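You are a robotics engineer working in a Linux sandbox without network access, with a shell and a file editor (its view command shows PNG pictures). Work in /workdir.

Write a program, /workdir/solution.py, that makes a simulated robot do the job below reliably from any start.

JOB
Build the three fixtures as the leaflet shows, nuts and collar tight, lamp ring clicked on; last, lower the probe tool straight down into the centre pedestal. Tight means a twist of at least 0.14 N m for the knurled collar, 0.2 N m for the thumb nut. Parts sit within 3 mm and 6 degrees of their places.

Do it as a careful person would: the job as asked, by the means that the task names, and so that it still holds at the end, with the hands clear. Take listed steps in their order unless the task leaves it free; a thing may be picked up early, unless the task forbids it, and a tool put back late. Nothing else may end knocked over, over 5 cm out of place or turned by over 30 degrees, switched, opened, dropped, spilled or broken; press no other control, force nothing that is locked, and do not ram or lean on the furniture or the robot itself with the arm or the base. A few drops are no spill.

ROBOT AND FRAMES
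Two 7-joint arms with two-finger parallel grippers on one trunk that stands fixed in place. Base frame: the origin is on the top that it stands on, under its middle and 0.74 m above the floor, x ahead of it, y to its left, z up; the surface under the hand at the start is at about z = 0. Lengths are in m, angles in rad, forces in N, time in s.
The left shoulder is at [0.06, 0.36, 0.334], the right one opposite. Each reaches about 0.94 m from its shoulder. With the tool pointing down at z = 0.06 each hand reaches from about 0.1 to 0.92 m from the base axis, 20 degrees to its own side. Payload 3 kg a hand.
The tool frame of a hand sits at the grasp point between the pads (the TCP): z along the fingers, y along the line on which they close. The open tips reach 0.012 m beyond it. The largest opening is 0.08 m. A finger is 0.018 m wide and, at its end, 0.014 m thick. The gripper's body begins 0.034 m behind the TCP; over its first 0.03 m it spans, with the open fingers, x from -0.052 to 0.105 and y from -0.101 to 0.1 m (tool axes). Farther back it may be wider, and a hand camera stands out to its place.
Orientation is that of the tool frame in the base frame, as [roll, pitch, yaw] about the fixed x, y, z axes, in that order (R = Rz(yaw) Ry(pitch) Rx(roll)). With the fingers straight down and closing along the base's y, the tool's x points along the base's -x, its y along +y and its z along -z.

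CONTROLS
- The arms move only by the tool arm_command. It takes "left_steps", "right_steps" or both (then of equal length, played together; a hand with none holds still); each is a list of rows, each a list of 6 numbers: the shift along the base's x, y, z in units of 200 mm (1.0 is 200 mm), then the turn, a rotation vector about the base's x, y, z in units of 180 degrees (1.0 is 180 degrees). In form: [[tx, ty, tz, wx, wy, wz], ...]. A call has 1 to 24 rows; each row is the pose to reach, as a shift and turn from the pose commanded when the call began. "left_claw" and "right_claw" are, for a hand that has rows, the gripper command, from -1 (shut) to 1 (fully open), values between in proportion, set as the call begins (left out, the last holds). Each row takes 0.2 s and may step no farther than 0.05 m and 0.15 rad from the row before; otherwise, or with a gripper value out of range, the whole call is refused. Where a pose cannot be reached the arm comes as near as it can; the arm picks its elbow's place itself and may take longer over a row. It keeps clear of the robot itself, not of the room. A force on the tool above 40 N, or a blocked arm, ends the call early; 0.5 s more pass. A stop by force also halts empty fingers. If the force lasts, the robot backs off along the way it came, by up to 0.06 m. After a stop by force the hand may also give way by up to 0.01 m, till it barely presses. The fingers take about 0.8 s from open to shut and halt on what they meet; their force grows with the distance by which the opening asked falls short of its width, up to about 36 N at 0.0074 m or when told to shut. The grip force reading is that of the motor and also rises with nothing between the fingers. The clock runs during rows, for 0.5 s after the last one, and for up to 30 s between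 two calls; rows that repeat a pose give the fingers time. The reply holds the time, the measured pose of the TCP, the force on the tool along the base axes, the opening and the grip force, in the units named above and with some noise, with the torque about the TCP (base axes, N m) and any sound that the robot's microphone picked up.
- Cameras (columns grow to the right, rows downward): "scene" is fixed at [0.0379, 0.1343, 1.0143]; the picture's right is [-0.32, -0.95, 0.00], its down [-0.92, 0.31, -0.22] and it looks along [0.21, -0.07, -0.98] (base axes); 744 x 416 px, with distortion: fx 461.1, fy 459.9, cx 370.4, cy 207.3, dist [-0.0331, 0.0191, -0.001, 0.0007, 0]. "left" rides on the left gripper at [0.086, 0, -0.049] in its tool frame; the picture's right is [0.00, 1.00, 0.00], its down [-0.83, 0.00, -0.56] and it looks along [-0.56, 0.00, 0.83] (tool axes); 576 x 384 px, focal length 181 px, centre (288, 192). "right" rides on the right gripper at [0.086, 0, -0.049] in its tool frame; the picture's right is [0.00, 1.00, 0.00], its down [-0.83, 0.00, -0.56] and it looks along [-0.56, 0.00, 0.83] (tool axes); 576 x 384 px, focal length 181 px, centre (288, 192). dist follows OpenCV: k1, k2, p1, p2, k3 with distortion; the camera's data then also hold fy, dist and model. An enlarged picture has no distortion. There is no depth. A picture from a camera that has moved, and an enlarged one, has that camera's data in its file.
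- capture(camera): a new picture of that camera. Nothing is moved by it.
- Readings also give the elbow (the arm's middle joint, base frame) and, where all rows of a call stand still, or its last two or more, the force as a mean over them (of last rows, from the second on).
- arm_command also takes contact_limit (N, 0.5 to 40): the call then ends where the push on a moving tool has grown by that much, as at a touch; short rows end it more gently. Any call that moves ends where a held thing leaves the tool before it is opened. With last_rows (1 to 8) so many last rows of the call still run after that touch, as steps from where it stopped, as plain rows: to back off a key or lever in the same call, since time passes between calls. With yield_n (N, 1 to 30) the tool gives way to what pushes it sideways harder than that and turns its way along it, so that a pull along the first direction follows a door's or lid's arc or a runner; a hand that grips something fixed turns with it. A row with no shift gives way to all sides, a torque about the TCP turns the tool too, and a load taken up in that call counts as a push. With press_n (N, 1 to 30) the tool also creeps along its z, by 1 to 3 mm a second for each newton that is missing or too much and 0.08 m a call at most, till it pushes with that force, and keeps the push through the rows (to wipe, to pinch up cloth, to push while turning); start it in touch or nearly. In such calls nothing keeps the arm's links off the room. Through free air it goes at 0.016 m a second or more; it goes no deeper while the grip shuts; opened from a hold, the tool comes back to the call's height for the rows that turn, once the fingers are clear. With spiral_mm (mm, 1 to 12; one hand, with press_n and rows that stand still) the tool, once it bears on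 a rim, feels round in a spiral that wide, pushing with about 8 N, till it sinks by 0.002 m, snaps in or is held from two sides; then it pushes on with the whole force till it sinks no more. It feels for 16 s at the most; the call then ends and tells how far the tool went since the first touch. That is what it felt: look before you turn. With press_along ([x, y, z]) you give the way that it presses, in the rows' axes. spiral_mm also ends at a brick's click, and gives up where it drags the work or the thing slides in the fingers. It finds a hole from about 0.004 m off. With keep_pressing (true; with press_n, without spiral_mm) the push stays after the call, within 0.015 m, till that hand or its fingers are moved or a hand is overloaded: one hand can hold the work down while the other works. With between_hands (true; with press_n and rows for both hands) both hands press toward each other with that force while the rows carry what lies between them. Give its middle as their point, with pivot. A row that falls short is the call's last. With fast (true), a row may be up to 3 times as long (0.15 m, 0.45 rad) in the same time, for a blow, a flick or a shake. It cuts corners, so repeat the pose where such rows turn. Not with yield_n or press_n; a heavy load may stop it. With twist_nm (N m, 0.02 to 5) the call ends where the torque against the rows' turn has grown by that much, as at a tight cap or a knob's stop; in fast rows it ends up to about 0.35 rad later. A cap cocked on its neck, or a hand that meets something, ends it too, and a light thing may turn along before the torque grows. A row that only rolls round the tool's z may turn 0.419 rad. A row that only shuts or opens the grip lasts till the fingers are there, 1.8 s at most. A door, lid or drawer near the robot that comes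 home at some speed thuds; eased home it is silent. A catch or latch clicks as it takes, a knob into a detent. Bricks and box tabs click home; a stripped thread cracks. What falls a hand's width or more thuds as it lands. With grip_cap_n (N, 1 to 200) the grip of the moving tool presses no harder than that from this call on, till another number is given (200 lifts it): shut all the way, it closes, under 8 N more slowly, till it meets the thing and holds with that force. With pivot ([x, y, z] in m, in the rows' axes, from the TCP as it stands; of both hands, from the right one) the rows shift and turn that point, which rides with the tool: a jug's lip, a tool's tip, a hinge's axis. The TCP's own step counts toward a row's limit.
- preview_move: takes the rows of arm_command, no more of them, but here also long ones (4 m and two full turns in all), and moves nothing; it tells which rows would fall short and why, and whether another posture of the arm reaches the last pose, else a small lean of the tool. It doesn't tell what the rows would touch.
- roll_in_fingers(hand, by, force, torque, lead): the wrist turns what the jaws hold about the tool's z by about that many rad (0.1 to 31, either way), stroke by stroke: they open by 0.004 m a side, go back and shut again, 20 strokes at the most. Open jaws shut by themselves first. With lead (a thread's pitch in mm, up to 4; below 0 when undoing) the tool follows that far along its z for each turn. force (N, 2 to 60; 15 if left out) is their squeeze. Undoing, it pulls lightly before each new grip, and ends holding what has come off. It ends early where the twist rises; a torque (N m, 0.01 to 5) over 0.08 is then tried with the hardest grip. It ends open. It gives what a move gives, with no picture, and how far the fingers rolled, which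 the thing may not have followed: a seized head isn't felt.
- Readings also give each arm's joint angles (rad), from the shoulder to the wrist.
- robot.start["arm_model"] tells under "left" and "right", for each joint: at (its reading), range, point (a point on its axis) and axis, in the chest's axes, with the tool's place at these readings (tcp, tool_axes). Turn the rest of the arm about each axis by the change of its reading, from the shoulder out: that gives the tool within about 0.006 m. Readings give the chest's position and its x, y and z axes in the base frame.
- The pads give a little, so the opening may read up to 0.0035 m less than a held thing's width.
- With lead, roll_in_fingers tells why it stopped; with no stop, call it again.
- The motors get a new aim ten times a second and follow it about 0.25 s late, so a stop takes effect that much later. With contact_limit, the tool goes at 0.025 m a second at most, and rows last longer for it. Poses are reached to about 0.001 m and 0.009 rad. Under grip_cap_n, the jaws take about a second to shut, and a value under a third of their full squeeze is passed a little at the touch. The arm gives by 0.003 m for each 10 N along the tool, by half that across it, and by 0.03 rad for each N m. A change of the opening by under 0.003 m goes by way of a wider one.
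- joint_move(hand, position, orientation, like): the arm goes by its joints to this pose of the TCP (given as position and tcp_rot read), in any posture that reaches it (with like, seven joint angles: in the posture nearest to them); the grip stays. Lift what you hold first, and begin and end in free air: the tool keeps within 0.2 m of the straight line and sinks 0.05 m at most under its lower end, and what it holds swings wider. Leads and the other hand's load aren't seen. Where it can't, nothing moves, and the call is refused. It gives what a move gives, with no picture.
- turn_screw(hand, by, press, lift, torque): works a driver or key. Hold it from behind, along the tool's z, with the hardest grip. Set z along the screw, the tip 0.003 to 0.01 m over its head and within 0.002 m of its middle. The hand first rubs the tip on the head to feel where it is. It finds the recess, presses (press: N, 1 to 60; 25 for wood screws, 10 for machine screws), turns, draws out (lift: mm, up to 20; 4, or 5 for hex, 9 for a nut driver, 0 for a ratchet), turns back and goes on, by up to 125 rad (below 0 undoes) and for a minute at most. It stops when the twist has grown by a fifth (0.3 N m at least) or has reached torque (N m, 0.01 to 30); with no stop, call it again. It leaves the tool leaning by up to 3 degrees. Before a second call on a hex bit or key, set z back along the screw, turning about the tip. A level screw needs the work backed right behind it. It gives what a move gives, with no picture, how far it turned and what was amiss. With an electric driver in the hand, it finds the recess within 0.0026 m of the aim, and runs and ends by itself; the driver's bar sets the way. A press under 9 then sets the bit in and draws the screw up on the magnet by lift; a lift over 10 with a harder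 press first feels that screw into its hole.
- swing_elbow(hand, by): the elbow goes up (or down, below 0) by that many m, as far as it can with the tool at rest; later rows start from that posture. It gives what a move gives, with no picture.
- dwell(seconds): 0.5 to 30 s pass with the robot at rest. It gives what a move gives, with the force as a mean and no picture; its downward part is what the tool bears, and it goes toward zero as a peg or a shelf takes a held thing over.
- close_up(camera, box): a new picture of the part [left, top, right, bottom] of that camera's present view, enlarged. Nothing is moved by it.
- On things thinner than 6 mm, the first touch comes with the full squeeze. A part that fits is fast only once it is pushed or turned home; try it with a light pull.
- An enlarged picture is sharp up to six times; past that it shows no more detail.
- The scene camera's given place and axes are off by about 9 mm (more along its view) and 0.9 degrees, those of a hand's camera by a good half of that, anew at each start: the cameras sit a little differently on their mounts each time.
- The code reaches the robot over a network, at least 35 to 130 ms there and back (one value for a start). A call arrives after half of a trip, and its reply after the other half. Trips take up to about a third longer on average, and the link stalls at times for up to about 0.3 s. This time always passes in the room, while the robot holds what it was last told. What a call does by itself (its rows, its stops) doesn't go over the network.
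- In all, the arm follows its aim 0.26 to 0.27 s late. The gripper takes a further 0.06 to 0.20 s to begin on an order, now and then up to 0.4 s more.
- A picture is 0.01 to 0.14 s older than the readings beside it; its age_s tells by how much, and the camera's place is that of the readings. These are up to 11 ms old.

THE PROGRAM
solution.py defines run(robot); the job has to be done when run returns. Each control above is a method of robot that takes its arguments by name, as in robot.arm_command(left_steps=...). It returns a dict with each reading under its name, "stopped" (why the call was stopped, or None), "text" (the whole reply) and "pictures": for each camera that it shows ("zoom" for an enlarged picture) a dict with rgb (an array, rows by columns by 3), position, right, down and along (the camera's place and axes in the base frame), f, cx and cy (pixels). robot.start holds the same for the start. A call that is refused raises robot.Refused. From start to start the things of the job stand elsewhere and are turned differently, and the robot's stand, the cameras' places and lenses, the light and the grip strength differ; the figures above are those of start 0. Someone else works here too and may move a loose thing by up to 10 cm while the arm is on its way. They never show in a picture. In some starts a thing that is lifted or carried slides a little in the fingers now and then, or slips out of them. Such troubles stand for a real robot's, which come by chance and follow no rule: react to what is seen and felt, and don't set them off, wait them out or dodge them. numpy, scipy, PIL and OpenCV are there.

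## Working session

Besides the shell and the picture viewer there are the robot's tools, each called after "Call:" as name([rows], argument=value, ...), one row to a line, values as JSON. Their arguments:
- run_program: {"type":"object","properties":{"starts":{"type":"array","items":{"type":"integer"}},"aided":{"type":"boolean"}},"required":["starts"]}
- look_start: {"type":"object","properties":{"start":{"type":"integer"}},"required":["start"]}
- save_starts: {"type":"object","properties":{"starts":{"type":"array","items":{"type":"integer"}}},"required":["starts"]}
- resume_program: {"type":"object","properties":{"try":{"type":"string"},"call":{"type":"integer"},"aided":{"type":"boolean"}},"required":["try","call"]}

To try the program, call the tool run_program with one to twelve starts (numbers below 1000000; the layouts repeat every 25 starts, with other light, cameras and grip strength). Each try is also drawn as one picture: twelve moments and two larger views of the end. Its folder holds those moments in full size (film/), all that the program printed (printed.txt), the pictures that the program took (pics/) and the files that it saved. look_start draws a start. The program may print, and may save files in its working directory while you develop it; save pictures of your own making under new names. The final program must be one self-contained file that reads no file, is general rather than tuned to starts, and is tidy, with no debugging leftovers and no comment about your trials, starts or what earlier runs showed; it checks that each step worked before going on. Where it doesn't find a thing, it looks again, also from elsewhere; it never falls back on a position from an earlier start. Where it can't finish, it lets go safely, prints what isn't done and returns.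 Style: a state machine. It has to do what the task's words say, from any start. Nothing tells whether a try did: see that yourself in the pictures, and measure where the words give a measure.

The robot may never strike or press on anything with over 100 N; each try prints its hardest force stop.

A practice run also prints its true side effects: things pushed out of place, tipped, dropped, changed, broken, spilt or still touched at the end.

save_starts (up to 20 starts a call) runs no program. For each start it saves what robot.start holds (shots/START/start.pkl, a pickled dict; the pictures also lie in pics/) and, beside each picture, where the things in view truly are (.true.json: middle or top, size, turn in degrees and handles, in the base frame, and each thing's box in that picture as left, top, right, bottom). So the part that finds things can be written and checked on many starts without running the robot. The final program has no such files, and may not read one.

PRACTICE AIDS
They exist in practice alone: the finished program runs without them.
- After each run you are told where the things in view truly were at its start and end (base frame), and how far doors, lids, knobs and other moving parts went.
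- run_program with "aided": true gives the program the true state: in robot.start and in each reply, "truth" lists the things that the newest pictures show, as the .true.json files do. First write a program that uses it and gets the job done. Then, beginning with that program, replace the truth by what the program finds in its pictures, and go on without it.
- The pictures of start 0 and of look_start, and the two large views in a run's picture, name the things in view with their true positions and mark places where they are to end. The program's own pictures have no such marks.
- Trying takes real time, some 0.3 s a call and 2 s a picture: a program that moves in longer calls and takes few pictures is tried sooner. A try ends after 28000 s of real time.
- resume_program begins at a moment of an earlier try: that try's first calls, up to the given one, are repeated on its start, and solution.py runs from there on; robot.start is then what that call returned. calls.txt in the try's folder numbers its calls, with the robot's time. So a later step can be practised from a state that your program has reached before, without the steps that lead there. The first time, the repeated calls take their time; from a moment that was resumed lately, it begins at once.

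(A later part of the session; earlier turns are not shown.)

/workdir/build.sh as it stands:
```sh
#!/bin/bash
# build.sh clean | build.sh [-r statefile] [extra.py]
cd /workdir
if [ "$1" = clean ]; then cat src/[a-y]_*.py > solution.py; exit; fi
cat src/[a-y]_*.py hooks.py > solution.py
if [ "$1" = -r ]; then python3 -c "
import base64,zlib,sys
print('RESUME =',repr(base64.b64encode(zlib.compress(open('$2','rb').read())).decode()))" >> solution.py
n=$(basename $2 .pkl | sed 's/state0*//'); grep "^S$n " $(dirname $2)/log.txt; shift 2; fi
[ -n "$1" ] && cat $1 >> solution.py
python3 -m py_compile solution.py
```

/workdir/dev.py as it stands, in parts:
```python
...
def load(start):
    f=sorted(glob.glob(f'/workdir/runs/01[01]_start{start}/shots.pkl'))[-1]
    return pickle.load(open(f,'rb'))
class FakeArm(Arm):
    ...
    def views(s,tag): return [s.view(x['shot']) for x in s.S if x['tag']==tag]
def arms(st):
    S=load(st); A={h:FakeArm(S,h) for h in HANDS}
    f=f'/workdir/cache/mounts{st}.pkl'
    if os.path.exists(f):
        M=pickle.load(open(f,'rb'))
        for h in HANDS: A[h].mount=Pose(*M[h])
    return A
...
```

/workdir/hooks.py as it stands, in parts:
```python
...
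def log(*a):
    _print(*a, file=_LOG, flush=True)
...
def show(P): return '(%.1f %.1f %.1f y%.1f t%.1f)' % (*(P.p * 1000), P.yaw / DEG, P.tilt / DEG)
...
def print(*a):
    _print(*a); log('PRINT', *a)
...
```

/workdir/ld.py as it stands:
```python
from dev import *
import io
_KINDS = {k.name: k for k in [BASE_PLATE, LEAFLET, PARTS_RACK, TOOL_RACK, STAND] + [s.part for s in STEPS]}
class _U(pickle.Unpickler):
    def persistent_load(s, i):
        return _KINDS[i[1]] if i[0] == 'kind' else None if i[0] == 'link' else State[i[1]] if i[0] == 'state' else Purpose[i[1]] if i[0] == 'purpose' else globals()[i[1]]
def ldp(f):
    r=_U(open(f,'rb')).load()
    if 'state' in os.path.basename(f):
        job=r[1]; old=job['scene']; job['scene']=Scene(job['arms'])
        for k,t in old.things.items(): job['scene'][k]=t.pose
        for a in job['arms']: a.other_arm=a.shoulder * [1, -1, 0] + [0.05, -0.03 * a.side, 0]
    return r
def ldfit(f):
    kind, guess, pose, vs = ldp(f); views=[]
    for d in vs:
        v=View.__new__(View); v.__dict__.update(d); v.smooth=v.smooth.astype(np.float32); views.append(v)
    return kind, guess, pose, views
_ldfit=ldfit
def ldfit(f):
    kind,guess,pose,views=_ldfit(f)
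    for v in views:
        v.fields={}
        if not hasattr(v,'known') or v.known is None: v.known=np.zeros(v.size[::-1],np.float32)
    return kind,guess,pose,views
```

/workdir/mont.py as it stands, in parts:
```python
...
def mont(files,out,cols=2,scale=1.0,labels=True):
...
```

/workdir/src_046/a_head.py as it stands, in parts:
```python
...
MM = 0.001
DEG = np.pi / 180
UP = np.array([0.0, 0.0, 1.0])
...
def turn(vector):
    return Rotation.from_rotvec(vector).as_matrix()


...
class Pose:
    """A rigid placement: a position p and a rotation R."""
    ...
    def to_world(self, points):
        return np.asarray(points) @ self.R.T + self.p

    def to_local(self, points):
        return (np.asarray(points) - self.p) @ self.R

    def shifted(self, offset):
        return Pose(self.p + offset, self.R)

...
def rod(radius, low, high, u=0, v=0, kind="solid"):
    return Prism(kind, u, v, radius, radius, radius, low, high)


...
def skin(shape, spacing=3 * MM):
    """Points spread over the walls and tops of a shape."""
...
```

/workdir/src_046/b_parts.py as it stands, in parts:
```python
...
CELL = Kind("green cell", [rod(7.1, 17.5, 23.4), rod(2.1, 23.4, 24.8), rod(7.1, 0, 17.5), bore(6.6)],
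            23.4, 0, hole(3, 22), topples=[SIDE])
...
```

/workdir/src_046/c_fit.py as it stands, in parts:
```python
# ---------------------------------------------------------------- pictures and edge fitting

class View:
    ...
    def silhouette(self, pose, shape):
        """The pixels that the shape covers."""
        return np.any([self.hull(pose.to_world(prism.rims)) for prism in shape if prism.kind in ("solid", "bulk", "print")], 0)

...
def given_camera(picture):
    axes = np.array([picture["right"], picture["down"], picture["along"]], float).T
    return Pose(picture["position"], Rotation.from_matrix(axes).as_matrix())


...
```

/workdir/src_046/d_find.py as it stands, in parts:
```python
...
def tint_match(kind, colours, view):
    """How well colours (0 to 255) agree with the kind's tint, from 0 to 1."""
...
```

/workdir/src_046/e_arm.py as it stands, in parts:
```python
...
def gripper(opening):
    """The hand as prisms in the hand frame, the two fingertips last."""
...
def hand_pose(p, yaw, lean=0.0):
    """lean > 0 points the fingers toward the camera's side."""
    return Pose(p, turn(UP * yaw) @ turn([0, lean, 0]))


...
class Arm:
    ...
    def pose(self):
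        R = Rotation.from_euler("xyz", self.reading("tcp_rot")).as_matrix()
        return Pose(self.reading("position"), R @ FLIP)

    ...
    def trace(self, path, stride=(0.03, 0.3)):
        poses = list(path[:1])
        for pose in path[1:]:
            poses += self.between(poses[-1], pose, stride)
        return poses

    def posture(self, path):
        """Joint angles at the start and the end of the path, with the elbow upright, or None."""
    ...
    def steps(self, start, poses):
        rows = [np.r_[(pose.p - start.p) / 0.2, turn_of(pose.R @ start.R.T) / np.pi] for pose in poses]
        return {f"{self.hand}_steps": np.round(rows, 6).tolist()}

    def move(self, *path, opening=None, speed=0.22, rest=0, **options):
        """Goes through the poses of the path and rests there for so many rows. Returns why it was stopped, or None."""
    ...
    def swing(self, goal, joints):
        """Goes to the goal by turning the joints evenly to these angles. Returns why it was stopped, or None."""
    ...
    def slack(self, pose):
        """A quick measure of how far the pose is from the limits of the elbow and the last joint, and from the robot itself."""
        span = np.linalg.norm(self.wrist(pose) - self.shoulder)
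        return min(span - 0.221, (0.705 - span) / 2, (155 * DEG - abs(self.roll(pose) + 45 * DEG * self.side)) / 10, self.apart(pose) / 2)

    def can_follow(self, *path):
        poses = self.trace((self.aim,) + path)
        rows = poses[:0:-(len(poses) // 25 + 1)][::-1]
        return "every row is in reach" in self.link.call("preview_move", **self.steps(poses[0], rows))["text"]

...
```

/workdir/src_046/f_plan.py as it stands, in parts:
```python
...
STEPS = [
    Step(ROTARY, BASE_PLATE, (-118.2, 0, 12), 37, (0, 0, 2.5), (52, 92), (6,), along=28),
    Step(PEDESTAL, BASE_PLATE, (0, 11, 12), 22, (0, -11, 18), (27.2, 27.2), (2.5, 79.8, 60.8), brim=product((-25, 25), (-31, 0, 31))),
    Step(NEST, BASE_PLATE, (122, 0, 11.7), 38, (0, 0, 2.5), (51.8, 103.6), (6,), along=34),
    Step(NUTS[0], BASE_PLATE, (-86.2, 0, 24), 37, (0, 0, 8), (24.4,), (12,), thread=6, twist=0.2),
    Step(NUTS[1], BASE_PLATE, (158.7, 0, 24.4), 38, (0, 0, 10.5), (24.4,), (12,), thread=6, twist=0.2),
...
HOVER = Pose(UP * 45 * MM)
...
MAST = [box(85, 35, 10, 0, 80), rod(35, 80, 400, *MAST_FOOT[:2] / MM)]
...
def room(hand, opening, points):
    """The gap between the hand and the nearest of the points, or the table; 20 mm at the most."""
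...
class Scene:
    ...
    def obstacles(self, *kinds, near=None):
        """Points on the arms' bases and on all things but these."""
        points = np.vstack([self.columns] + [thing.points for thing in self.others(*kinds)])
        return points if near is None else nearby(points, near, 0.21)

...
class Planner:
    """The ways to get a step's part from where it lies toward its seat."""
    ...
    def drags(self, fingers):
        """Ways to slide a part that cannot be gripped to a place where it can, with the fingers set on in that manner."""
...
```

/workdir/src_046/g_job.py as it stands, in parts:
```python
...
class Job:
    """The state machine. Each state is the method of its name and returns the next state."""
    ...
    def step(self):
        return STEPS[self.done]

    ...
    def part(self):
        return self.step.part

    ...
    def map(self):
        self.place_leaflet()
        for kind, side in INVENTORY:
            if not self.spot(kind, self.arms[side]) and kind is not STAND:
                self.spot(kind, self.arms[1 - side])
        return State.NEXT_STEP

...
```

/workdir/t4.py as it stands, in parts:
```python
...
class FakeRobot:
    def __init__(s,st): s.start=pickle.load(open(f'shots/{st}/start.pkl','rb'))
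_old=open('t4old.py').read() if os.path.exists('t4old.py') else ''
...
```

View /workdir/v/b.png

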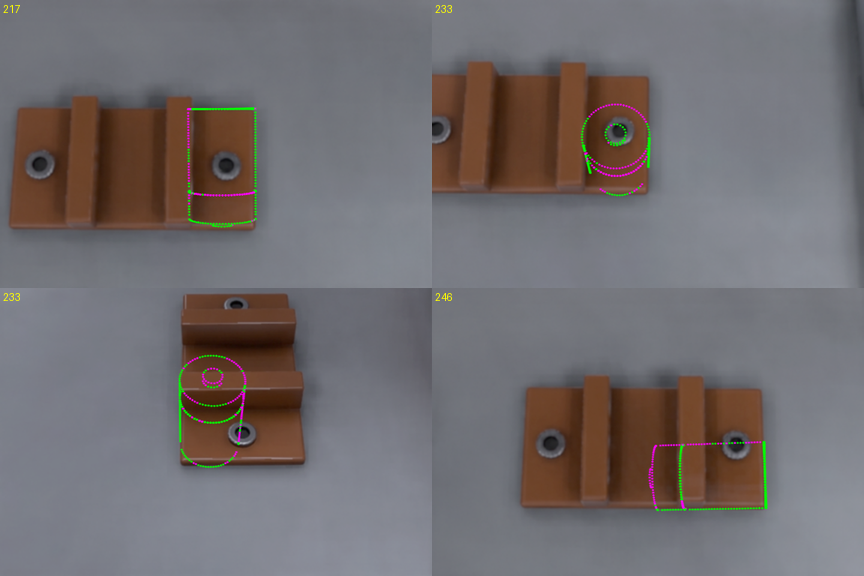

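```bash
cd /workdir && for d in runs/0[34]*_start*; do [ -f $d/log.txt ] && grep -q "^     base plate" $d/log.txt && echo $d $(grep -m1 "^     plate stand" $d/log.txt) $(grep -m1 "^     steel plate" $d/log.txt) "n=$(sed -n '/ MAP /,/NEXT_STEP/p' $d/log.txt | grep -c '^     ')"; done; sed -n '/NEXT_STEP steel plate/,/NEXT_STEP brass/p' runs/046_start16/log.txt | grep -E "^S.*(INSPECT|APPROACH|GRASP|DRAG)|FIT|PRINT|\*#" | sed -E 's/q\[[^]]*\]//' | cut -c1-200 | head -44
```

```text
runs/031_start0 plate stand (328.5 212.7 0.0 y89.3 t0.0) steel plate (338.1 215.2 7.9 y88.5 t2.2) n=23
runs/031_start1 plate stand (330.7 212.3 -0.0 y90.5 t0.0) steel plate (261.3 228.1 -2.3 y105.1 t3.2) n=23
runs/031_start2 plate stand (330.2 211.2 -0.0 y89.8 t0.0) steel plate (324.8 171.8 -2.8 y88.6 t4.5) n=23
runs/031_start5 plate stand (330.3 213.3 -0.0 y89.4 t0.0) steel plate (325.5 181.9 10.3 y124.0 t14.5) n=23
runs/031_start6 plate stand (331.1 212.7 -0.0 y90.3 t0.0) steel plate (312.4 253.1 -3.8 y91.2 t9.9) n=23
runs/031_start7 plate stand (328.6 212.4 -0.0 y90.1 t0.0) steel plate (345.8 204.5 0.8 y91.1 t20.8) n=23
runs/032_start3 plate stand (330.1 212.2 -0.0 y90.2 t0.0) steel plate (321.8 256.5 -3.2 y85.8 t4.6) n=23
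runs/032_start4 plate stand (329.1 212.6 -0.0 y89.2 t0.0) steel plate (267.0 172.9 -5.9 y81.4 t1.8) n=23
runs/033_start8 plate stand (396.2 295.3 -0.0 y0.7 t0.0) steel plate (329.2 214.4 7.9 y90.7 t1.4) n=23
runs/033_start9 plate stand (330.9 211.6 -0.0 y90.1 t0.0) steel plate (342.9 196.9 6.8 y87.2 t20.6) n=23
runs/035_start10 plate stand (328.4 213.0 -0.0 y90.1 t0.0) steel plate (289.6 236.6 -2.5 y55.9 t6.6) n=23
runs/035_start7 plate stand (328.3 212.2 -0.0 y90.0 t0.0) steel plate (346.3 204.4 0.9 y91.8 t17.1) n=23
runs/036_start7 plate stand (328.6 212.7 -0.0 y90.0 t0.0) steel plate (346.3 204.9 0.9 y91.7 t18.1) n=23
runs/038_start6 plate stand (328.8 212.8 -0.0 y89.9 t0.0) steel plate (313.1 253.6 -1.4 y92.3 t10.5) n=23
runs/038_start7 plate stand (328.6 212.7 -0.0 y90.0 t0.0) steel plate (346.0 204.7 0.2 y91.4 t20.2) n=23
runs/040_start5 plate stand (330.3 212.7 -0.0 y89.3 t0.0) steel plate (325.4 180.1 6.3 y123.6 t12.4) n=23
runs/040_start7 plate stand (328.7 212.7 -0.0 y90.0 t0.0) steel plate (345.9 204.7 0.6 y91.3 t20.5) n=23
runs/041_start5 plate stand (330.5 212.8 -0.0 y89.2 t0.0) steel plate (325.5 181.7 11.5 y123.8 t14.9) n=23
runs/041_start7 plate stand (328.3 212.4 -0.0 y90.0 t0.0) steel plate (346.3 204.5 0.7 y91.8 t17.3) n=23
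runs/043_start12 plate stand (330.4 212.7 -0.0 y89.6 t0.0) steel plate (298.9 197.9 4.7 y116.5 t18.4) n=23
runs/043_start13 plate stand (328.5 212.1 -0.0 y89.7 t0.0) steel plate (284.7 193.3 -4.6 y60.0 t1.7) n=23
runs/044_start13 plate stand (330.3 212.2 -0.0 y90.2 t0.0) steel plate (284.8 193.5 -4.5 y60.0 t1.7) n=23
runs/044_start6 plate stand (331.1 212.9 -0.0 y90.5 t0.0) steel plate (312.4 253.4 -2.7 y91.3 t11.4) n=23
runs/045_start14 plate stand (330.9 212.4 -0.0 y90.0 t0.0) steel plate (269.9 236.0 -3.1 y85.5 t1.5) n=23
runs/045_start15 plate stand (330.1 212.1 -0.0 y90.5 t0.0) steel plate (276.4 197.9 -4.0 y88.7 t2.3) n=23
runs/046_start16 steel plate (329.9 394.0 3.3 y87.4 t20.0) n=20
runs/046_start17 plate stand (330.4 213.1 -0.0 y90.6 t0.0) steel plate (195.8 208.0 -7.8 y74.5 t2.9) n=23
runs/046_start18 plate stand (331.1 211.7 -0.0 y90.1 t0.0) steel plate (254.7 202.0 -4.6 y83.1 t1.2) n=23
runs/046_start19 plate stand (331.0 212.3 -0.0 y90.3 t0.0) steel plate (220.1 231.9 -3.4 y69.2 t2.0) n=23
S134 #510 INSPECT steel plate real 1438 
  FIT82 refine steel plate sup 0.68 n277 d=[ 1.55 -2.07  0.02] (331.5 392.0 3.3 y87.1 t20.0)
  FIT83 refine steel plate sup 0.61 n277 d=[ 1.47 -2.04  0.02] (330.5 390.5 7.9 y32.3 t160.0)
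  FIT84 slanted steel plate sup 0.85 n313 d=[-1.75 -0.07  3.88] (329.7 391.9 7.2 y87.6 t20.6)
S136 #517 APPROACH steel plate real 1450 left grip (13.0 0.0 14.2 y0.0 t40.0) w38 goal (140.0 25.0 0.0 y0.0 t0.0) FETCH
  FIT85 refine steel plate sup 0.99 n238 d=[-0.58  0.25 -0.09] (329.1 392.1 7.1 y88.1 t20.7)
S137 #521 GRASP steel plate real 1455 
  *#523 t1470 l6  {'contact_limit': 6} -> (330.1 399.4 24.9 y88.8 t19.6) o46.2 F[0.0, 1.4, -0.5] T[-0.01, -0.03, 0.0]  
  *#524 t1471 l1  {'left_claw': -1.0} -> (338.4 398.5 25.7 y88.3 t19.3) o17.6 F[-0.5, -0.7, -0.7] T[0.01, 0.01, -0.01]  stop row 1: the force on the tool passed its limit at 40 N (the readings are fro
PRINT steel plate: the fingers did not close on it
S138 #526 INSPECT steel plate real 1458 
  FIT86 refine steel plate sup 0.40 n313 d=[3.19 6.74 0.01] (332.3 398.9 7.1 y93.5 t20.6)
  FIT87 refine steel plate sup 0.37 n313 d=[ 1.09  2.78 -0.01] (330.4 393.2 11.7 y95.9 t159.3)
  FIT88 slanted steel plate sup 0.43 n277 d=[-0.19  5.56  2.17] (332.1 404.5 9.2 y92.7 t22.3)
  FIT89 tumbled steel plate sup 0.57 n314 d=[-21.06 -17.05  15.23] (308.1 375.1 22.3 y96.9 t85.6)
PRINT steel plate: it is not where it was
  FIT90 refine steel plate sup 0.13 n334 d=[ 1.5  -3.84  0.  ] (311.3 278.0 23.7 y-82.8 t0.0)
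  FIT91 refine steel plate sup 0.27 n880 d=[-3.6   3.27 -0.  ] (325.5 395.4 7.1 y94.2 t20.7)
S141 #535 INSPECT steel plate real 1496 
  FIT92 refine steel plate sup 0.79 n516 d=[0.78 0.28 0.44] (328.0 361.2 -0.4 y90.5 t2.0)
  FIT93 refine steel plate sup 0.66 n551 d=[0.79 0.33 0.4 ] (328.1 361.0 4.5 y96.1 t178.0)
  FIT94 slanted steel plate sup 0.86 n516 d=[-0.22  0.02  1.39] (327.8 361.2 1.0 y91.0 t4.2)
S143 #544 APPROACH steel plate real 1516 left grip (-1.8 3.8 13.2 y-60.5 t16.0) w-8 goal (297.8 413.0 -0.4 y90.5 t2.0) DRAG
  FIT95 refine steel plate sup 0.79 n279 d=[0.41 0.15 0.06] (328.5 361.3 -0.3 y89.9 t2.1)
S144 #552 DRAG steel plate real 1527 
  *#554 t1548 l5  {'contact_limit': 3} -> (325.9 359.2 21.5 y29.5 t14.9) o0.2 F[0.6, -0.4, 1.0] T[0.04, 0.02, 0.01]  stop row 3: TOUCH
  *#555 t1549 l14  {'contact_limit': 14, 'press_n': 5, 'press_along': [0, 0, -1]} -> (323.9 364.4 21.8 y29.5 t14.9) o0.2 F[0.4, 0.3, 1.1] T[-0.02, 0.02, 0.01]  stop row 3: TOUCH
PRINT steel plate: it could not be slid
  FIT96 refine steel plate sup 0.12 n344 d=[-0.07 -4.35 -0.  ] (309.8 277.5 23.7 y-84.2 t0.0)
  FIT97 refine steel plate sup 1.00 n708 d=[-2.2   1.66 -0.04] (326.3 363.0 -0.4 y88.4 t2.1)
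S147 #562 INSPECT steel plate real 1537 
  FIT98 refine steel plate sup 0.80 n516 d=[0.06 0.52 0.46] (326.3 363.5 0.1 y88.2 t2.1)
  FIT99 refine steel plate sup 0.73 n516 d=[0.04 0.6  0.46] (326.3 363.4 5.0 y91.7 t178.0)
  FIT100 slanted steel plate sup 0.90 n516 d=[-0.19  0.1   1.3 ] (326.1 363.6 1.4 y88.5 t4.4)
S149 #571 APPROACH steel plate real 1555 left grip (-40.3 -73.3 18.7 y152.6 t11.5) w72 goal (291.2 383.1 1.4 y88.5 t4.4) DRAG
  FIT101 refine steel plate sup 0.99 n284 d=[-0.08  0.02 -0.04] (326.0 363.6 1.4 y88.5 t4.4)
S150 #580 DRAG steel plate real 1566 
  *#582 t1602 l5  {'contact_limit': 3} -> (398.3 319.6 16.9 y-119.2 t15.1) o80.0 F[0.5, 0.5, -0.6] T[0.01, -0.04, 0.03]  
  *#583 t1604 l10  {'contact_limit': 14} -> (364.6 339.6 16.8 y-119.2 t15.1) o80.0 F[0.4, 0.4, 0.6] T[-0.04, -0.03, 0.02]  
  FIT102 refine steel plate sup 0.11 n280 d=[-2.04 -5.11 -0.  ] (307.8 276.8 23.7 y-91.9 t0.0)
  FIT103 refine steel plate sup 0.16 n635 d=[ 2.29  3.03 -0.  ] (328.3 366.6 1.4 y77.2 t4.4)
S153 #591 INSPECT steel plate real 1578 
  FIT104 refine steel plate sup 0.88 n238 d=[0.72 0.15 0.11] (302.8 379.4 0.5 y63.8 t3.0)
  FIT105 refine steel plate sup 0.77 n238 d=[0.67 0.18 0.13] (302.5 379.5 5.4 y-73.8 t177.0)
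```

```bash
cd /workdir && cat > t12.py <<'E'
from ld import *
import re,collections,sys
class K:
    def __init__(s,t): s.tint=np.array(t)
GREEN=K((-0.75,-0.42))
res=collections.defaultdict(list)
for d in sorted(glob.glob('runs/04[0-6]_start*'))+glob.glob('runs/038*'):
    if not os.path.exists(d+'/log.txt'): continue
    for m in re.finditer(r'FIT(\d+) (refine|slanted|tumbled) (.*) sup (\S+)',open(d+'/log.txt').read()):
        if float(m[4])<0.57 or m[2]=='refine' and int(m[1])%3 and 'cell' not in m[3]: continue
        try: kind,guess,pose,views=ldfit(f'{d}/fit{int(m[1]):03d}.pkl')
        except Exception as e: continue
        sh=[]
        for v in views[:2]:
            s=v.silhouette(pose,kind.shape)
            if s.any(): sh.append(tint_match(GREEN if kind is CELL else kind,v.smooth[s],v).mean())
            if kind is CELL and float(m[4])>0.97 and '--g' in sys.argv:
                l=np.log(v.smooth[s]+8)-v.grey; t=l[:,::2]-l[:,1:2]; t=t[t[:,0]<-0.3]; print(len(t),np.median(t,0) if len(t) else '')
        if sh: res[kind.name].append((round(float(max(sh)),2),d[5:].replace('_start','/'),m[1],m[4],len(views)))
for k,v in res.items(): print(k,len(v),[' '.join(map(str,x)) for x in sorted(v)[:(14 if 'cell' in k else 4)]])
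E
python3 t12.py --g | tail -28
```

```text
0 
14 [-0.38  0.46]
4332 [-0.7   0.56]
45 [-0.3  -0.21]
616 [-0.33 -0.22]
9335 [-0.63 -0.38]
8281 [-0.7  -0.42]
5418 [-0.61 -0.35]
1144 [-0.32 -0.22]
1244 [-0.33 -0.22]
pedestal block 19 ['0.91 041/7 90 0.89 1', '0.92 043/12 99 0.67 1', '0.92 046/17 99 0.63 1', '0.92 046/18 93 0.81 1']
nest base 90 ['0.49 041/5 96 0.97 1', '0.5 045/14 102 0.92 1', '0.51 043/12 117 0.97 1', '0.99 046/17 24 0.78 1']
first thumb nut 22 ['0.06 043/13 24 0.97 1', '0.56 041/5 27 0.97 1', '0.97 041/7 39 0.99 1', '0.98 040/7 39 0.97 1']
second thumb nut 37 ['0.02 046/16 61 0.73 1', '0.95 038/7 45 1.00 1', '0.95 038/7 47 1.00 1', '0.95 040/7 42 1.00 1']
rotary base 16 ['0.79 046/18 63 0.85 1', '0.8 045/14 42 0.91 1', '0.8 046/16 111 0.85 1', '0.98 046/19 93 0.94 1']
chrome barrel 16 ['0.46 046/18 54 0.96 1', '0.49 045/15 24 0.93 1', '0.6 046/18 57 0.91 1', '0.61 038/6 72 0.91 1']
steel plate 57 ['0.81 046/16 89 0.57 1', '0.84 046/16 84 0.85 1', '0.91 041/7 60 1.00 1', '0.93 041/7 59 0.93 2']
brass core 42 ['0.32 043/13 54 0.82 1', '0.32 043/13 57 0.78 1', '0.32 043/13 60 0.91 1', '0.35 043/12 66 0.84 1']
blue ring 26 ['0.01 046/16 139 0.59 2', '0.53 041/5 63 1.00 1', '0.53 043/13 69 1.00 1', '0.54 043/12 81 0.99 1']
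spring contact 9 ['0.53 045/14 69 0.96 1', '0.53 046/17 90 0.97 1', '0.54 041/7 87 0.96 1', '0.55 046/18 90 0.96 1']
green cell 72 ['0.0 046/16 158 0.68 2', '0.0 046/16 194 1.00 2', '0.0 046/16 217 0.70 1', '0.0 046/16 219 0.57 1', '0.0 046/16 221 0.66 1', '0.0 046/16 222 0.73 1', '0.0 046/16 229 0.57 1', '0.0 046/16 230 0.72 1', '0.0 046/16 233 0.60 2', '0.0 046/16 234 0.60 2', '0.0 046/16 238 0.62 2', '0.0 046/16 246 0.75 1', '0.0 046/16 247 0.66 1', '0.0 046/16 248 0.59 1']
lamp ring 22 ['0.93 041/7 105 1.00 1', '0.93 045/15 72 1.00 1', '0.93 046/18 111 1.00 1', '0.94 041/7 102 1.00 1']
reader housing 17 ['0.7 043/13 99 0.95 1', '0.82 045/15 78 0.95 1', '0.9 045/14 96 0.95 1', '0.92 038/6 99 0.95 1']
stylus tool 6 ['0.88 043/12 123 0.91 1', '0.89 041/5 102 0.93 1', '0.89 045/14 108 0.91 1', '0.92 043/12 126 0.93 1']
knurled collar 6 ['0.99 041/7 96 1.00 1', '1.0 041/7 99 0.95 1', '1.0 043/13 87 1.00 1', '1.0 043/13 90 0.93 1']
pedestal barrel 13 ['0.67 045/15 63 0.98 1', '0.68 038/6 84 0.93 1', '0.69 045/14 78 0.93 1', '0.72 043/13 78 0.95 1']
key tool 2 ['0.79 043/13 105 0.85 1', '0.95 043/13 108 0.85 1']
probe tool 6 ['0.83 038/6 114 0.89 1', '0.83 045/15 93 0.87 1', '0.84 046/18 132 0.93 1', '0.95 046/18 135 0.83 1']
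```

```bash
cd /workdir && ls runs/046_start17/pics | tail -12; sed -n '/NEXT_STEP lamp/,$p' runs/046_start17/log.txt | sed -E 's/q\[[^]]*\]//' | cut -c1-170 | head -30; ls runs/046_start17/state2*; cat > t13.py <<'E'
from ld import *
import json
def cam(f):
    d=json.load(open(f.replace('.png','.json'))); d['rgb']=np.array(Image.open(f).convert('RGB')); return d
out=[]
for st in (22,14,0,5,9):
    p=f'shots/{st}/start.pkl'
    if not os.path.exists(p): continue
    d=pickle.load(open(p,'rb'))['pictures']['scene']; C=given_camera(d)
    print(st,C.p,d['along'])
d=pickle.load(open('shots/22/start.pkl','rb'))['pictures']['scene']; C=given_camera(d)
ims=[]
for side in (1,-1):
    xs=np.arange(0.26,-0.14,-0.0007); ys=side*0.36+np.arange(0.2,-0.2,-0.0007)
    g=np.stack(np.broadcast_arrays(xs[:,None],ys[None,:],0.0),-1); q=C.to_local(g.reshape(-1,3))
    K=np.array([[d['f'],0,d['cx']],[0,d.get('fy',d['f']),d['cy']],[0,0,1]])
    px=cv2.projectPoints(q,np.zeros(3),np.zeros(3),K,np.array(d.get('dist',[0]*5),float))[0].reshape(g.shape[:2]+(2,)).astype(np.float32)
    im=cv2.remap(d['rgb'],px,None,cv2.INTER_CUBIC)
    for r in (0.08,0.103): cv2.circle(im,(int(0.2/0.0007),int(0.2/0.0007)),int(r/0.0007),(255,0,0),1)
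    ims.append(Image.fromarray(im))
mont(ims,'v/a.png',2)
E
python3 t13.py
```

```text
578_zoom.json
578_zoom.png
588_zoom.json
588_zoom.png
606_zoom.json
606_zoom.png
614_zoom.json
614_zoom.png
617_zoom.json
617_zoom.png
620_zoom.json
620_zoom.png
S203 #557 NEXT_STEP lamp ring real 1190 
S204 #557 PLAN lamp ring real 1190 
PRINT lamp ring: there is no way to grip it
S205 #557 INSPECT lamp ring real 1199 
   #558 t1332 r2   -> (308.2 -50.0 122.6 y104.3 t0.3) o35.3 F[-0.6, -0.3, 0.0] T[-0.03, -0.01, -0.01]  
   #559 t1334 r0 joint_move  -> (472.2 -333.3 197.7 y41.8 t0.8) o35.3 F[-0.6, 0.1, 0.0] T[0.02, -0.02, 0.0]  
   #560 t1336 r0 joint_move  -> (359.7 -640.8 280.1 y-20.0 t0.3) o35.3 F[0.2, 0.0, 0.8] T[0.04, 0.03, 0.0]  
   #561 t1337 r2   -> (359.5 -640.3 279.9 y-20.0 t0.1) o35.3 F[-0.7, -0.4, -0.2] T[0.03, -0.03, 0.03]  
   #562 t1339 l0 joint_move  -> (359.1 415.2 137.3 y-4.9 t20.2) o25.6 F[1.2, -0.2, -0.1] T[-0.02, 0.03, 0.0]  
   #563 t1341 l0 joint_move  -> (204.2 304.0 55.8 y-30.3 t40.1) o25.6 F[-0.6, 0.1, -0.8] T[-0.02, 0.02, 0.0]  
   #564 t1343 l4  {'left_claw': 0.2} -> (204.4 304.1 55.8 y-30.2 t40.0) o48.3 F[0.5, -0.3, -0.6] T[0.0, 0.01, 0.01]  
  FIT105 refine lamp ring sup 1.00 n148 d=[ 0.34 -0.35  0.08] (168.4 325.1 0.1 y-0.0 t0.0)
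  FIT106 refine lamp ring sup 0.54 n216 d=[ 0.33 -0.35  0.08] (168.4 325.1 9.6 y-26.6 t180.0)
  FIT107 slanted lamp ring sup 1.00 n148 d=[-0.01 -0.12  0.84] (168.4 325.0 0.9 y-0.0 t1.0)
S206 #565 PLAN lamp ring real 1210 
PRINT lamp ring: there is no way to grip it
S207 #565 INSPECT lamp ring real 1219 
   #566 t1354 l0 joint_move  -> (204.4 304.1 55.8 y-30.2 t40.0) o48.3 F[0.5, 0.0, -0.3] T[0.03, -0.02, -0.02]  
   #567 t1355 l4  {'left_claw': 0.2} -> (204.4 304.1 55.8 y-30.2 t40.0) o48.3 F[-0.8, -0.1, -0.2] T[0.01, 0.0, -0.01]  
  FIT108 refine lamp ring sup 1.00 n148 d=[-0.01  0.01  0.07] (168.4 325.1 0.2 y-0.0 t0.0)
  FIT109 refine lamp ring sup 0.54 n216 d=[-0.02  0.    0.07] (168.4 325.1 9.7 y9.1 t180.0)
  FIT110 slanted lamp ring sup 1.00 n148 d=[-0.02 -0.11  0.76] (168.4 325.0 0.9 y-0.0 t0.9)
S208 #568 PLAN lamp ring real 1226 
PRINT lamp ring: there is no way to grip it
S209 #568 INSPECT lamp ring real 1234 
   #569 t1365 l0 joint_move  -> (204.4 304.1 55.8 y-30.2 t40.0) o48.3 F[0.0, 0.6, 0.0] T[0.01, 0.0, 0.02]  
   #570 t1367 l4  {'left_claw': 0.2} -> (204.4 304.1 55.8 y-30.2 t40.0) o48.3 F[-0.2, 0.0, -0.5] T[0.05, -0.03, -0.04]  
  FIT111 refine lamp ring sup 1.00 n148 d=[ 0.   -0.    0.06] (168.4 325.1 0.2 y-0.0 t0.0)
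  FIT112 refine lamp ring sup 0.54 n216 d=[ 0.   -0.    0.06] (168.4 325.1 9.7 y34.3 t180.0)
  FIT113 slanted lamp ring sup 1.00 n148 d=[-0.02 -0.11  0.7 ] (168.4 325.0 0.9 y-0.0 t0.9)
runs/046_start17/state200.pkl
runs/046_start17/state202.pkl
runs/046_start17/state203.pkl
runs/046_start17/state204.pkl
runs/046_start17/state205.pkl
runs/046_start17/state206.pkl
runs/046_start17/state207.pkl
runs/046_start17/state208.pkl
runs/046_start17/state209.pkl
runs/046_start17/state210.pkl
22 [-0.01 -0.03  1.04] [ 0.24  0.02 -0.97]
0 [0.04 0.13 1.01] [ 0.21 -0.07 -0.98]
5 [ 0.09 -0.78  0.73] [ 0.32  0.67 -0.67]
9 [0.02 0.01 1.13] [ 0.19 -0.01 -0.98]
```

View /workdir/v/a.png

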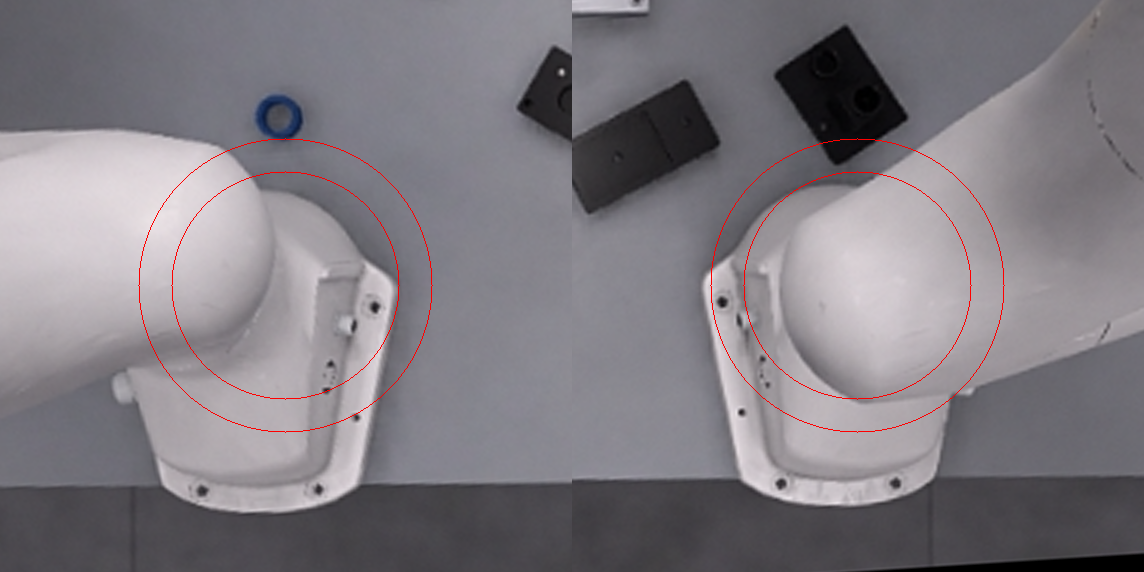

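```bash
cd /workdir && grep -l "103, 0, 98\|rod(103" *.py src_0*/*.py 2>/dev/null | head; grep -h "rod(.*arm.base" runs/0*/solution.py | sort | uniq -c; grep -h "preview" runs/*/log.txt | grep -v "preview ok" | sed -E 's/#[0-9]+ //; s/[0-9.]+/N/g' | sort | uniq -c | sort -rn | head -8 | cut -c1-220; grep -h "keeps clear\|own body\|itself" runs/*/log.txt runs/*/printed.txt | sed -E 's/[0-9.]+/N/g' | cut -c1-260 | sort | uniq -c | sort -rn | head -5
```

```text
p11.py
solution.py
src_038/f_plan.py
src_043/f_plan.py
src_046/f_plan.py
     31         self.columns = np.vstack([skin([rod(100, 0, 160)], 8 * MM) + arm.base for arm in arms])
      3         self.columns = skin([rod(100, 0, 160, *arm.base[:2] / MM) for arm in arms] + MAST, 8 * MM)
     18         self.fittings = [rod(*size, *arm.base[:2] / MM) for arm in arms for size in ((103, 0, 98), (96, 98, 160))] + MAST
      4         self.fittings = [rod(100, 0, 160, *arm.base[:2] / MM) for arm in arms] + MAST
    235    preview left hand would fall short: row N, N, N, N (row N: joint N, N at its end (N is at the shoulder); short by N m and N rad; another posture 
    215    preview left hand would fall short: row N, N, N (row N: joint N, N at its end (N is at the shoulder); short by N m and N rad; another posture of t
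     16    preview right hand would fall short: row N (row N: the arm would meet the other arm; short by N m and N rad; another posture of the arm reaches the last
     15    preview right hand would fall short: row N, N, N, N, N, N (row N: the arm would meet the other arm; short by N m and N rad; another posture of the arm r
     11    preview left hand would fall short: row N (row N: joint N at its end (N is at the shoulder); short by N m and N rad; another posture of the arm reaches 
      9    preview right hand would fall short: row N, N, N, N (row N: the arm would meet the other arm; short by N m and N rad; another posture of the arm reaches 
      9    preview left hand would fall short: row N (row N: the arm would meet the robot's body; short by N m and N rad; no clear posture reaches the last pose fr
      8    preview right hand would fall short: row N, N (row N: the arm would meet the other arm; short by N m and N rad; another posture of the arm reaches the la
```

```bash
cd /workdir && cat > t14.py <<'E'
from ld import *
import time
st,job,n=ldp('runs/046_start17/state204.pkl'); sc=job['scene']; step=STEPS[job['done']]
print(step.part.name,show(sc[step.part]))
for low in (103,90,78):
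    sc.fittings=[rod(*size,*arm.base[:2]/MM) for arm in sc.arms for size in ((low,0,30),(103,30,98),(96,98,160))]+MAST
    sc.columns=skin(sc.fittings,8*MM)
    P=Planner(sc,step); t=time.time()
    picks=sorted(P.picks(P.pose),key=lambda r:r[0])
    print(low,len(picks),[(round(e,1),a.hand,show(P.pose*g.pose)) for e,(a,g) in picks[:3]])
    pl=next(P.drags(P.pushers),None); print('  push',pl and (pl.arm.hand,show(P.pose*pl.grip.pose),(pl.goal.p-P.pose.p)*1000))
    pl=next(P.drags(P.presses),None); print('  press',pl and (pl.arm.hand,show(P.pose*pl.grip.pose),(pl.goal.p-P.pose.p)*1000),time.time()-t)
arm=sc.arms[0]
for lean in (40,45,50,55,60):
    for yaw in (-18,-45,-75,10):
        h=hand_pose(sc[step.part].p+UP*0.015,yaw*DEG,lean*DEG)
        print(lean,yaw,'slack %.0f'%(arm.slack(h)*1000),'hover %.0f'%(arm.slack(h*HOVER)*1000),'room %.0f'%(room(h,0.031,sc.obstacles(step.part))*1000),arm.posture([h*HOVER,h]) is not None)
E
python3 t14.py
```

```text
lamp ring (168.1 325.5 0.0 yaw -0.0 tilt 0.0)
103 0 []
  push None
  press None 6.675390720367432
90 0 []
  push None
  press None 6.4009809494018555
78 0 []
  push None
  press None 5.046693563461304
40 -18 slack -14 hover -2 room -10 False
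40 -45 slack -20 hover -9 room -9 False
40 -75 slack -39 hover -33 room -28 False
40 10 slack -20 hover -9 room -9 False
45 -18 slack 5 hover 21 room -9 True
45 -45 slack -1 hover 14 room -8 False
45 -75 slack -22 hover -11 room -25 False
45 10 slack -1 hover 13 room -8 False
50 -18 slack 25 hover 44 room -8 True
50 -45 slack 18 hover 36 room -6 True
50 -75 slack -4 hover 11 room -23 True
50 10 slack 18 hover 36 room -6 True
55 -18 slack 45 hover 67 room -6 True
55 -45 slack 37 hover 59 room -6 True
55 -75 slack 15 hover 33 room -21 True
55 10 slack 37 hover 59 room -6 True
60 -18 slack 64 hover 89 room -11 True
60 -45 slack 57 hover 81 room -11 True
60 -75 slack 33 hover 54 room -19 True
60 10 slack 57 hover 81 room -11 True
```

```bash
cd /workdir && grep -n -B3 -A3 "103" p11.py | cut -c1-220; grep -l "robot's body" runs/*/log.txt runs/*/printed.txt | head; grep -h "robot's body" runs/*/log.txt | cut -c1-260 | head -5; ls -lt --time-style=+%H:%M *.py | head -40 | awk '{print $6,$7}' | tr '\n' ' '
```

```text
1-from ed import *
2:sub('f_plan.py','[rod(100, 0, 160, *arm.base[:2] / MM) for arm in arms] + MAST','[rod(*size, *arm.base[:2] / MM) for arm in arms for size in ((103, 0, 98), (96, 98, 160))] + MAST')
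3-sub('f_plan.py','''        heights = np.arange(in_line[:, 2].min() + 2 * MM, in_line[:, 2].max() - 2 * MM, 5 * MM)[:4]
4-        for arm, way, lean, (opening, face), height in product(self.scene.arms, (side, -side), LEANS, faces, heights):
5-            hand = hand_pose(back - ahead * face + UP * (height + tip_drop(lean) + 1.5 * MM), np.arctan2(way[1], way[0]), lean)
runs/006_start0/log.txt
runs/015_start3/log.txt
runs/017_start3/log.txt
runs/018_start3/log.txt
runs/022_start3/log.txt
runs/027_start3/log.txt
runs/037_start7/log.txt
runs/041_start7/log.txt
runs/042_start7/log.txt
runs/045_start14/log.txt
{'stopped': None, 'text': "left hand would fall short: row 1, 2 (row 1: the arm would meet the robot's body; short by 0.103 m and 0.0 rad; no clear posture reaches the last pose from here)", 'left hand would fall short': "row 1, 2 (row 1: the arm would meet th
L [0.186, 0.322] 90 left hand would fall short: row 1, 2 (row 1: the arm would meet the robot's body; short by 0.119 m and 0.873 rad; no clear posture reaches the last pose from here)
L [0.186, 0.322] -90 left hand would fall short: row 1, 2 (row 1: the arm would meet the robot's body; short by 0.118 m and 0.873 rad; no clear posture reaches the last pose from here)
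L [0.186, 0.322] 150 left hand would fall short: row 1, 2 (row 1: the arm would meet the robot's body; short by 0.119 m and 1.449 rad; no clear posture reaches the last pose from here; it does with the tool turned by [0.262, 0.454, 0.0] rad about the base axes
L [0.254, 0.384] 0 left hand would fall short: row 1, 2 (row 1: the arm would meet the robot's body; short by 0.074 m and 0.0 rad; no clear posture reaches the last pose from here; it does with the tool turned by [-0.192, 0.192, 0.0] rad about the base axes)
08:13 t14.py 08:13 t13.py 08:12 t12.py 06:41 solution.py 06:41 hooks.py 06:41 p20.py 06:31 x.py 05:47 p19.py 04:56 p18.py 04:56 p17.py 04:31 p16.py 04:22 p15.py 04:22 p14.py 03:41 t11b.py 03:41 p13.py 03:38 t11.py 03:38 p12.py 03:34 x1.py 03:33 t10.py 03:33 p11.py 03:31 p10.py 03:30 p9.py 03:21 tb.py 03:21 p8.py 02:16 xdrop.py 02:16 p7.py 02:13 p6.py 02:06 t8.py 02:06 t9.py 02:06 ld.py 02:06 p5.py 02:02 tb2.py 02:01 ts2.py 02:01 p4.py 02:00 tn.py 02:00 p3.py 01:55 p2.py 01:46 ts.py 01:41 p1.py 01:40 h1.py 
```

```bash
cd /workdir && cat > x.py <<'E'
def run(robot):
    job=Job(robot); arm=job.arms[0]
    arm.move(arm.pose.shifted(UP*0.03),opening=0.031)
    def P(r,b,lean,rel,z=0.015): return hand_pose(arm.base+turn(UP*b*DEG)[:,0]*r+UP*z,(b+rel)*DEG,lean*DEG)
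    for b in (-18,-60,40):
        top=P(0.2,b,50,0,0.16)
        arm.swing(top,arm.posture([top])[0])
        for lean,rel in product((45,50,55),(0,25,-25,45,-45)):
            lo,hi,why=0.07,0.17,''
            for _ in range(6):
                r=(lo+hi)/2; h=P(r,b,lean,rel)
                poses=arm.trace((arm.aim,h*Pose(UP*0.07),h*HOVER,h),(0.02,0.14)); rows=poses[:0:-(len(poses)//25+1)][::-1]
                t=robot.preview_move(**arm.steps(poses[0],rows))['text']
                if 'every row is in reach' in t: hi=r
                else: lo=r; why=t
            h=P(hi,b,lean,rel); pts=h.to_world(skin(gripper(0.031))); rr=np.linalg.norm((pts-arm.base)[:,:2],axis=1)
            bands=['%.0f'%(rr[(pts[:,2]>=a)&(pts[:,2]<c)].min(initial=1)*1000) for a,c in((0,.03),(.03,.07),(.07,.1),(.1,.13),(.13,.17))]
            log(b,lean,rel,'rmin %.0f'%(hi*1000),'slack %.0f'%(arm.slack(h)*1000),bands,re.sub(r'.*\(row \d+: ','',why)[:60])
E
./build.sh x.py
```

```text
(no output)
```

Call:
run_program(starts=[17])

```text
start 17: the program ran to its end; ended at 41 s after 275 calls; force stops 0; side effects: none; picture: runs/048_start17/film.png
truly, at the start (base frame, m): rotary base middle [0.164, 0.083, 0.009], turned -68.0 degrees; steel plate middle [0.198, 0.209, 0.003], turned -106.0 degrees; chrome barrel middle [0.405, 0.288, 0.022], turned -90.0 degrees; blue ring middle [0.132, 0.263, 0.005], turned -127.0 degrees; brass core middle [0.405, 0.246, 0.02], turned -90.0 degrees; trial key tool middle [0.405, -0.325, 0.056], turned -90.0 degrees; pedestal block middle [0.304, -0.41, 0.02], turned -76.0 degrees; green cell middle [0.246, 0.263, 0.013], turned -87.0 degrees; spring contact middle [0.405, 0.204, 0.024], turned -90.0 degrees; pedestal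 barrel middle [0.405, 0.162, 0.035], turned -90.0 degrees; trial probe tool middle [0.405, -0.269, 0.047], turned -90.0 degrees; nest base middle [0.223, -0.274, 0.006], turned -57.0 degrees; reader housing middle [0.327, -0.322, 0.007], turned -97.0 degrees; trial stylus tool middle [0.405, -0.381, 0.047], turned -90.0 degrees; knurled collar middle [0.277, 0.194, 0.007], turned -61.0 degrees; lamp ring middle [0.168, 0.325, 0.005], turned -61.0 degrees
truly, at the end (base frame, m): rotary base middle [0.164, 0.083, 0.009], turned -68.0 degrees; steel plate middle [0.198, 0.209, 0.003], turned -106.0 degrees; chrome barrel middle [0.405, 0.288, 0.022], turned -90.0 degrees; blue ring middle [0.132, 0.263, 0.005], turned -127.0 degrees; brass core middle [0.405, 0.246, 0.02], turned -90.0 degrees; trial key tool middle [0.405, -0.325, 0.056], turned -90.0 degrees; pedestal block middle [0.304, -0.41, 0.02], turned -76.0 degrees; green cell middle [0.246, 0.263, 0.013], turned -87.0 degrees; spring contact middle [0.405, 0.204, 0.024], turned -90.0 degrees; pedestal barrel middle [0.405, 0.162, 0.035], turned -90.0 degrees; trial probe tool middle [0.405, -0.269, 0.047], turned -90.0 degrees; nest base middle [0.223, -0.274, 0.006], turned -57.0 degrees; reader housing middle [0.327, -0.322, 0.007], turned -97.0 degrees; knurled collar middle [0.277, 0.194, 0.007], turned -61.0 degrees; lamp ring middle [0.168, 0.325, 0.005], turned -61.0 degrees; thumb nut middle [0.431, 0.366, 0.009], turned -108.0 degrees
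```

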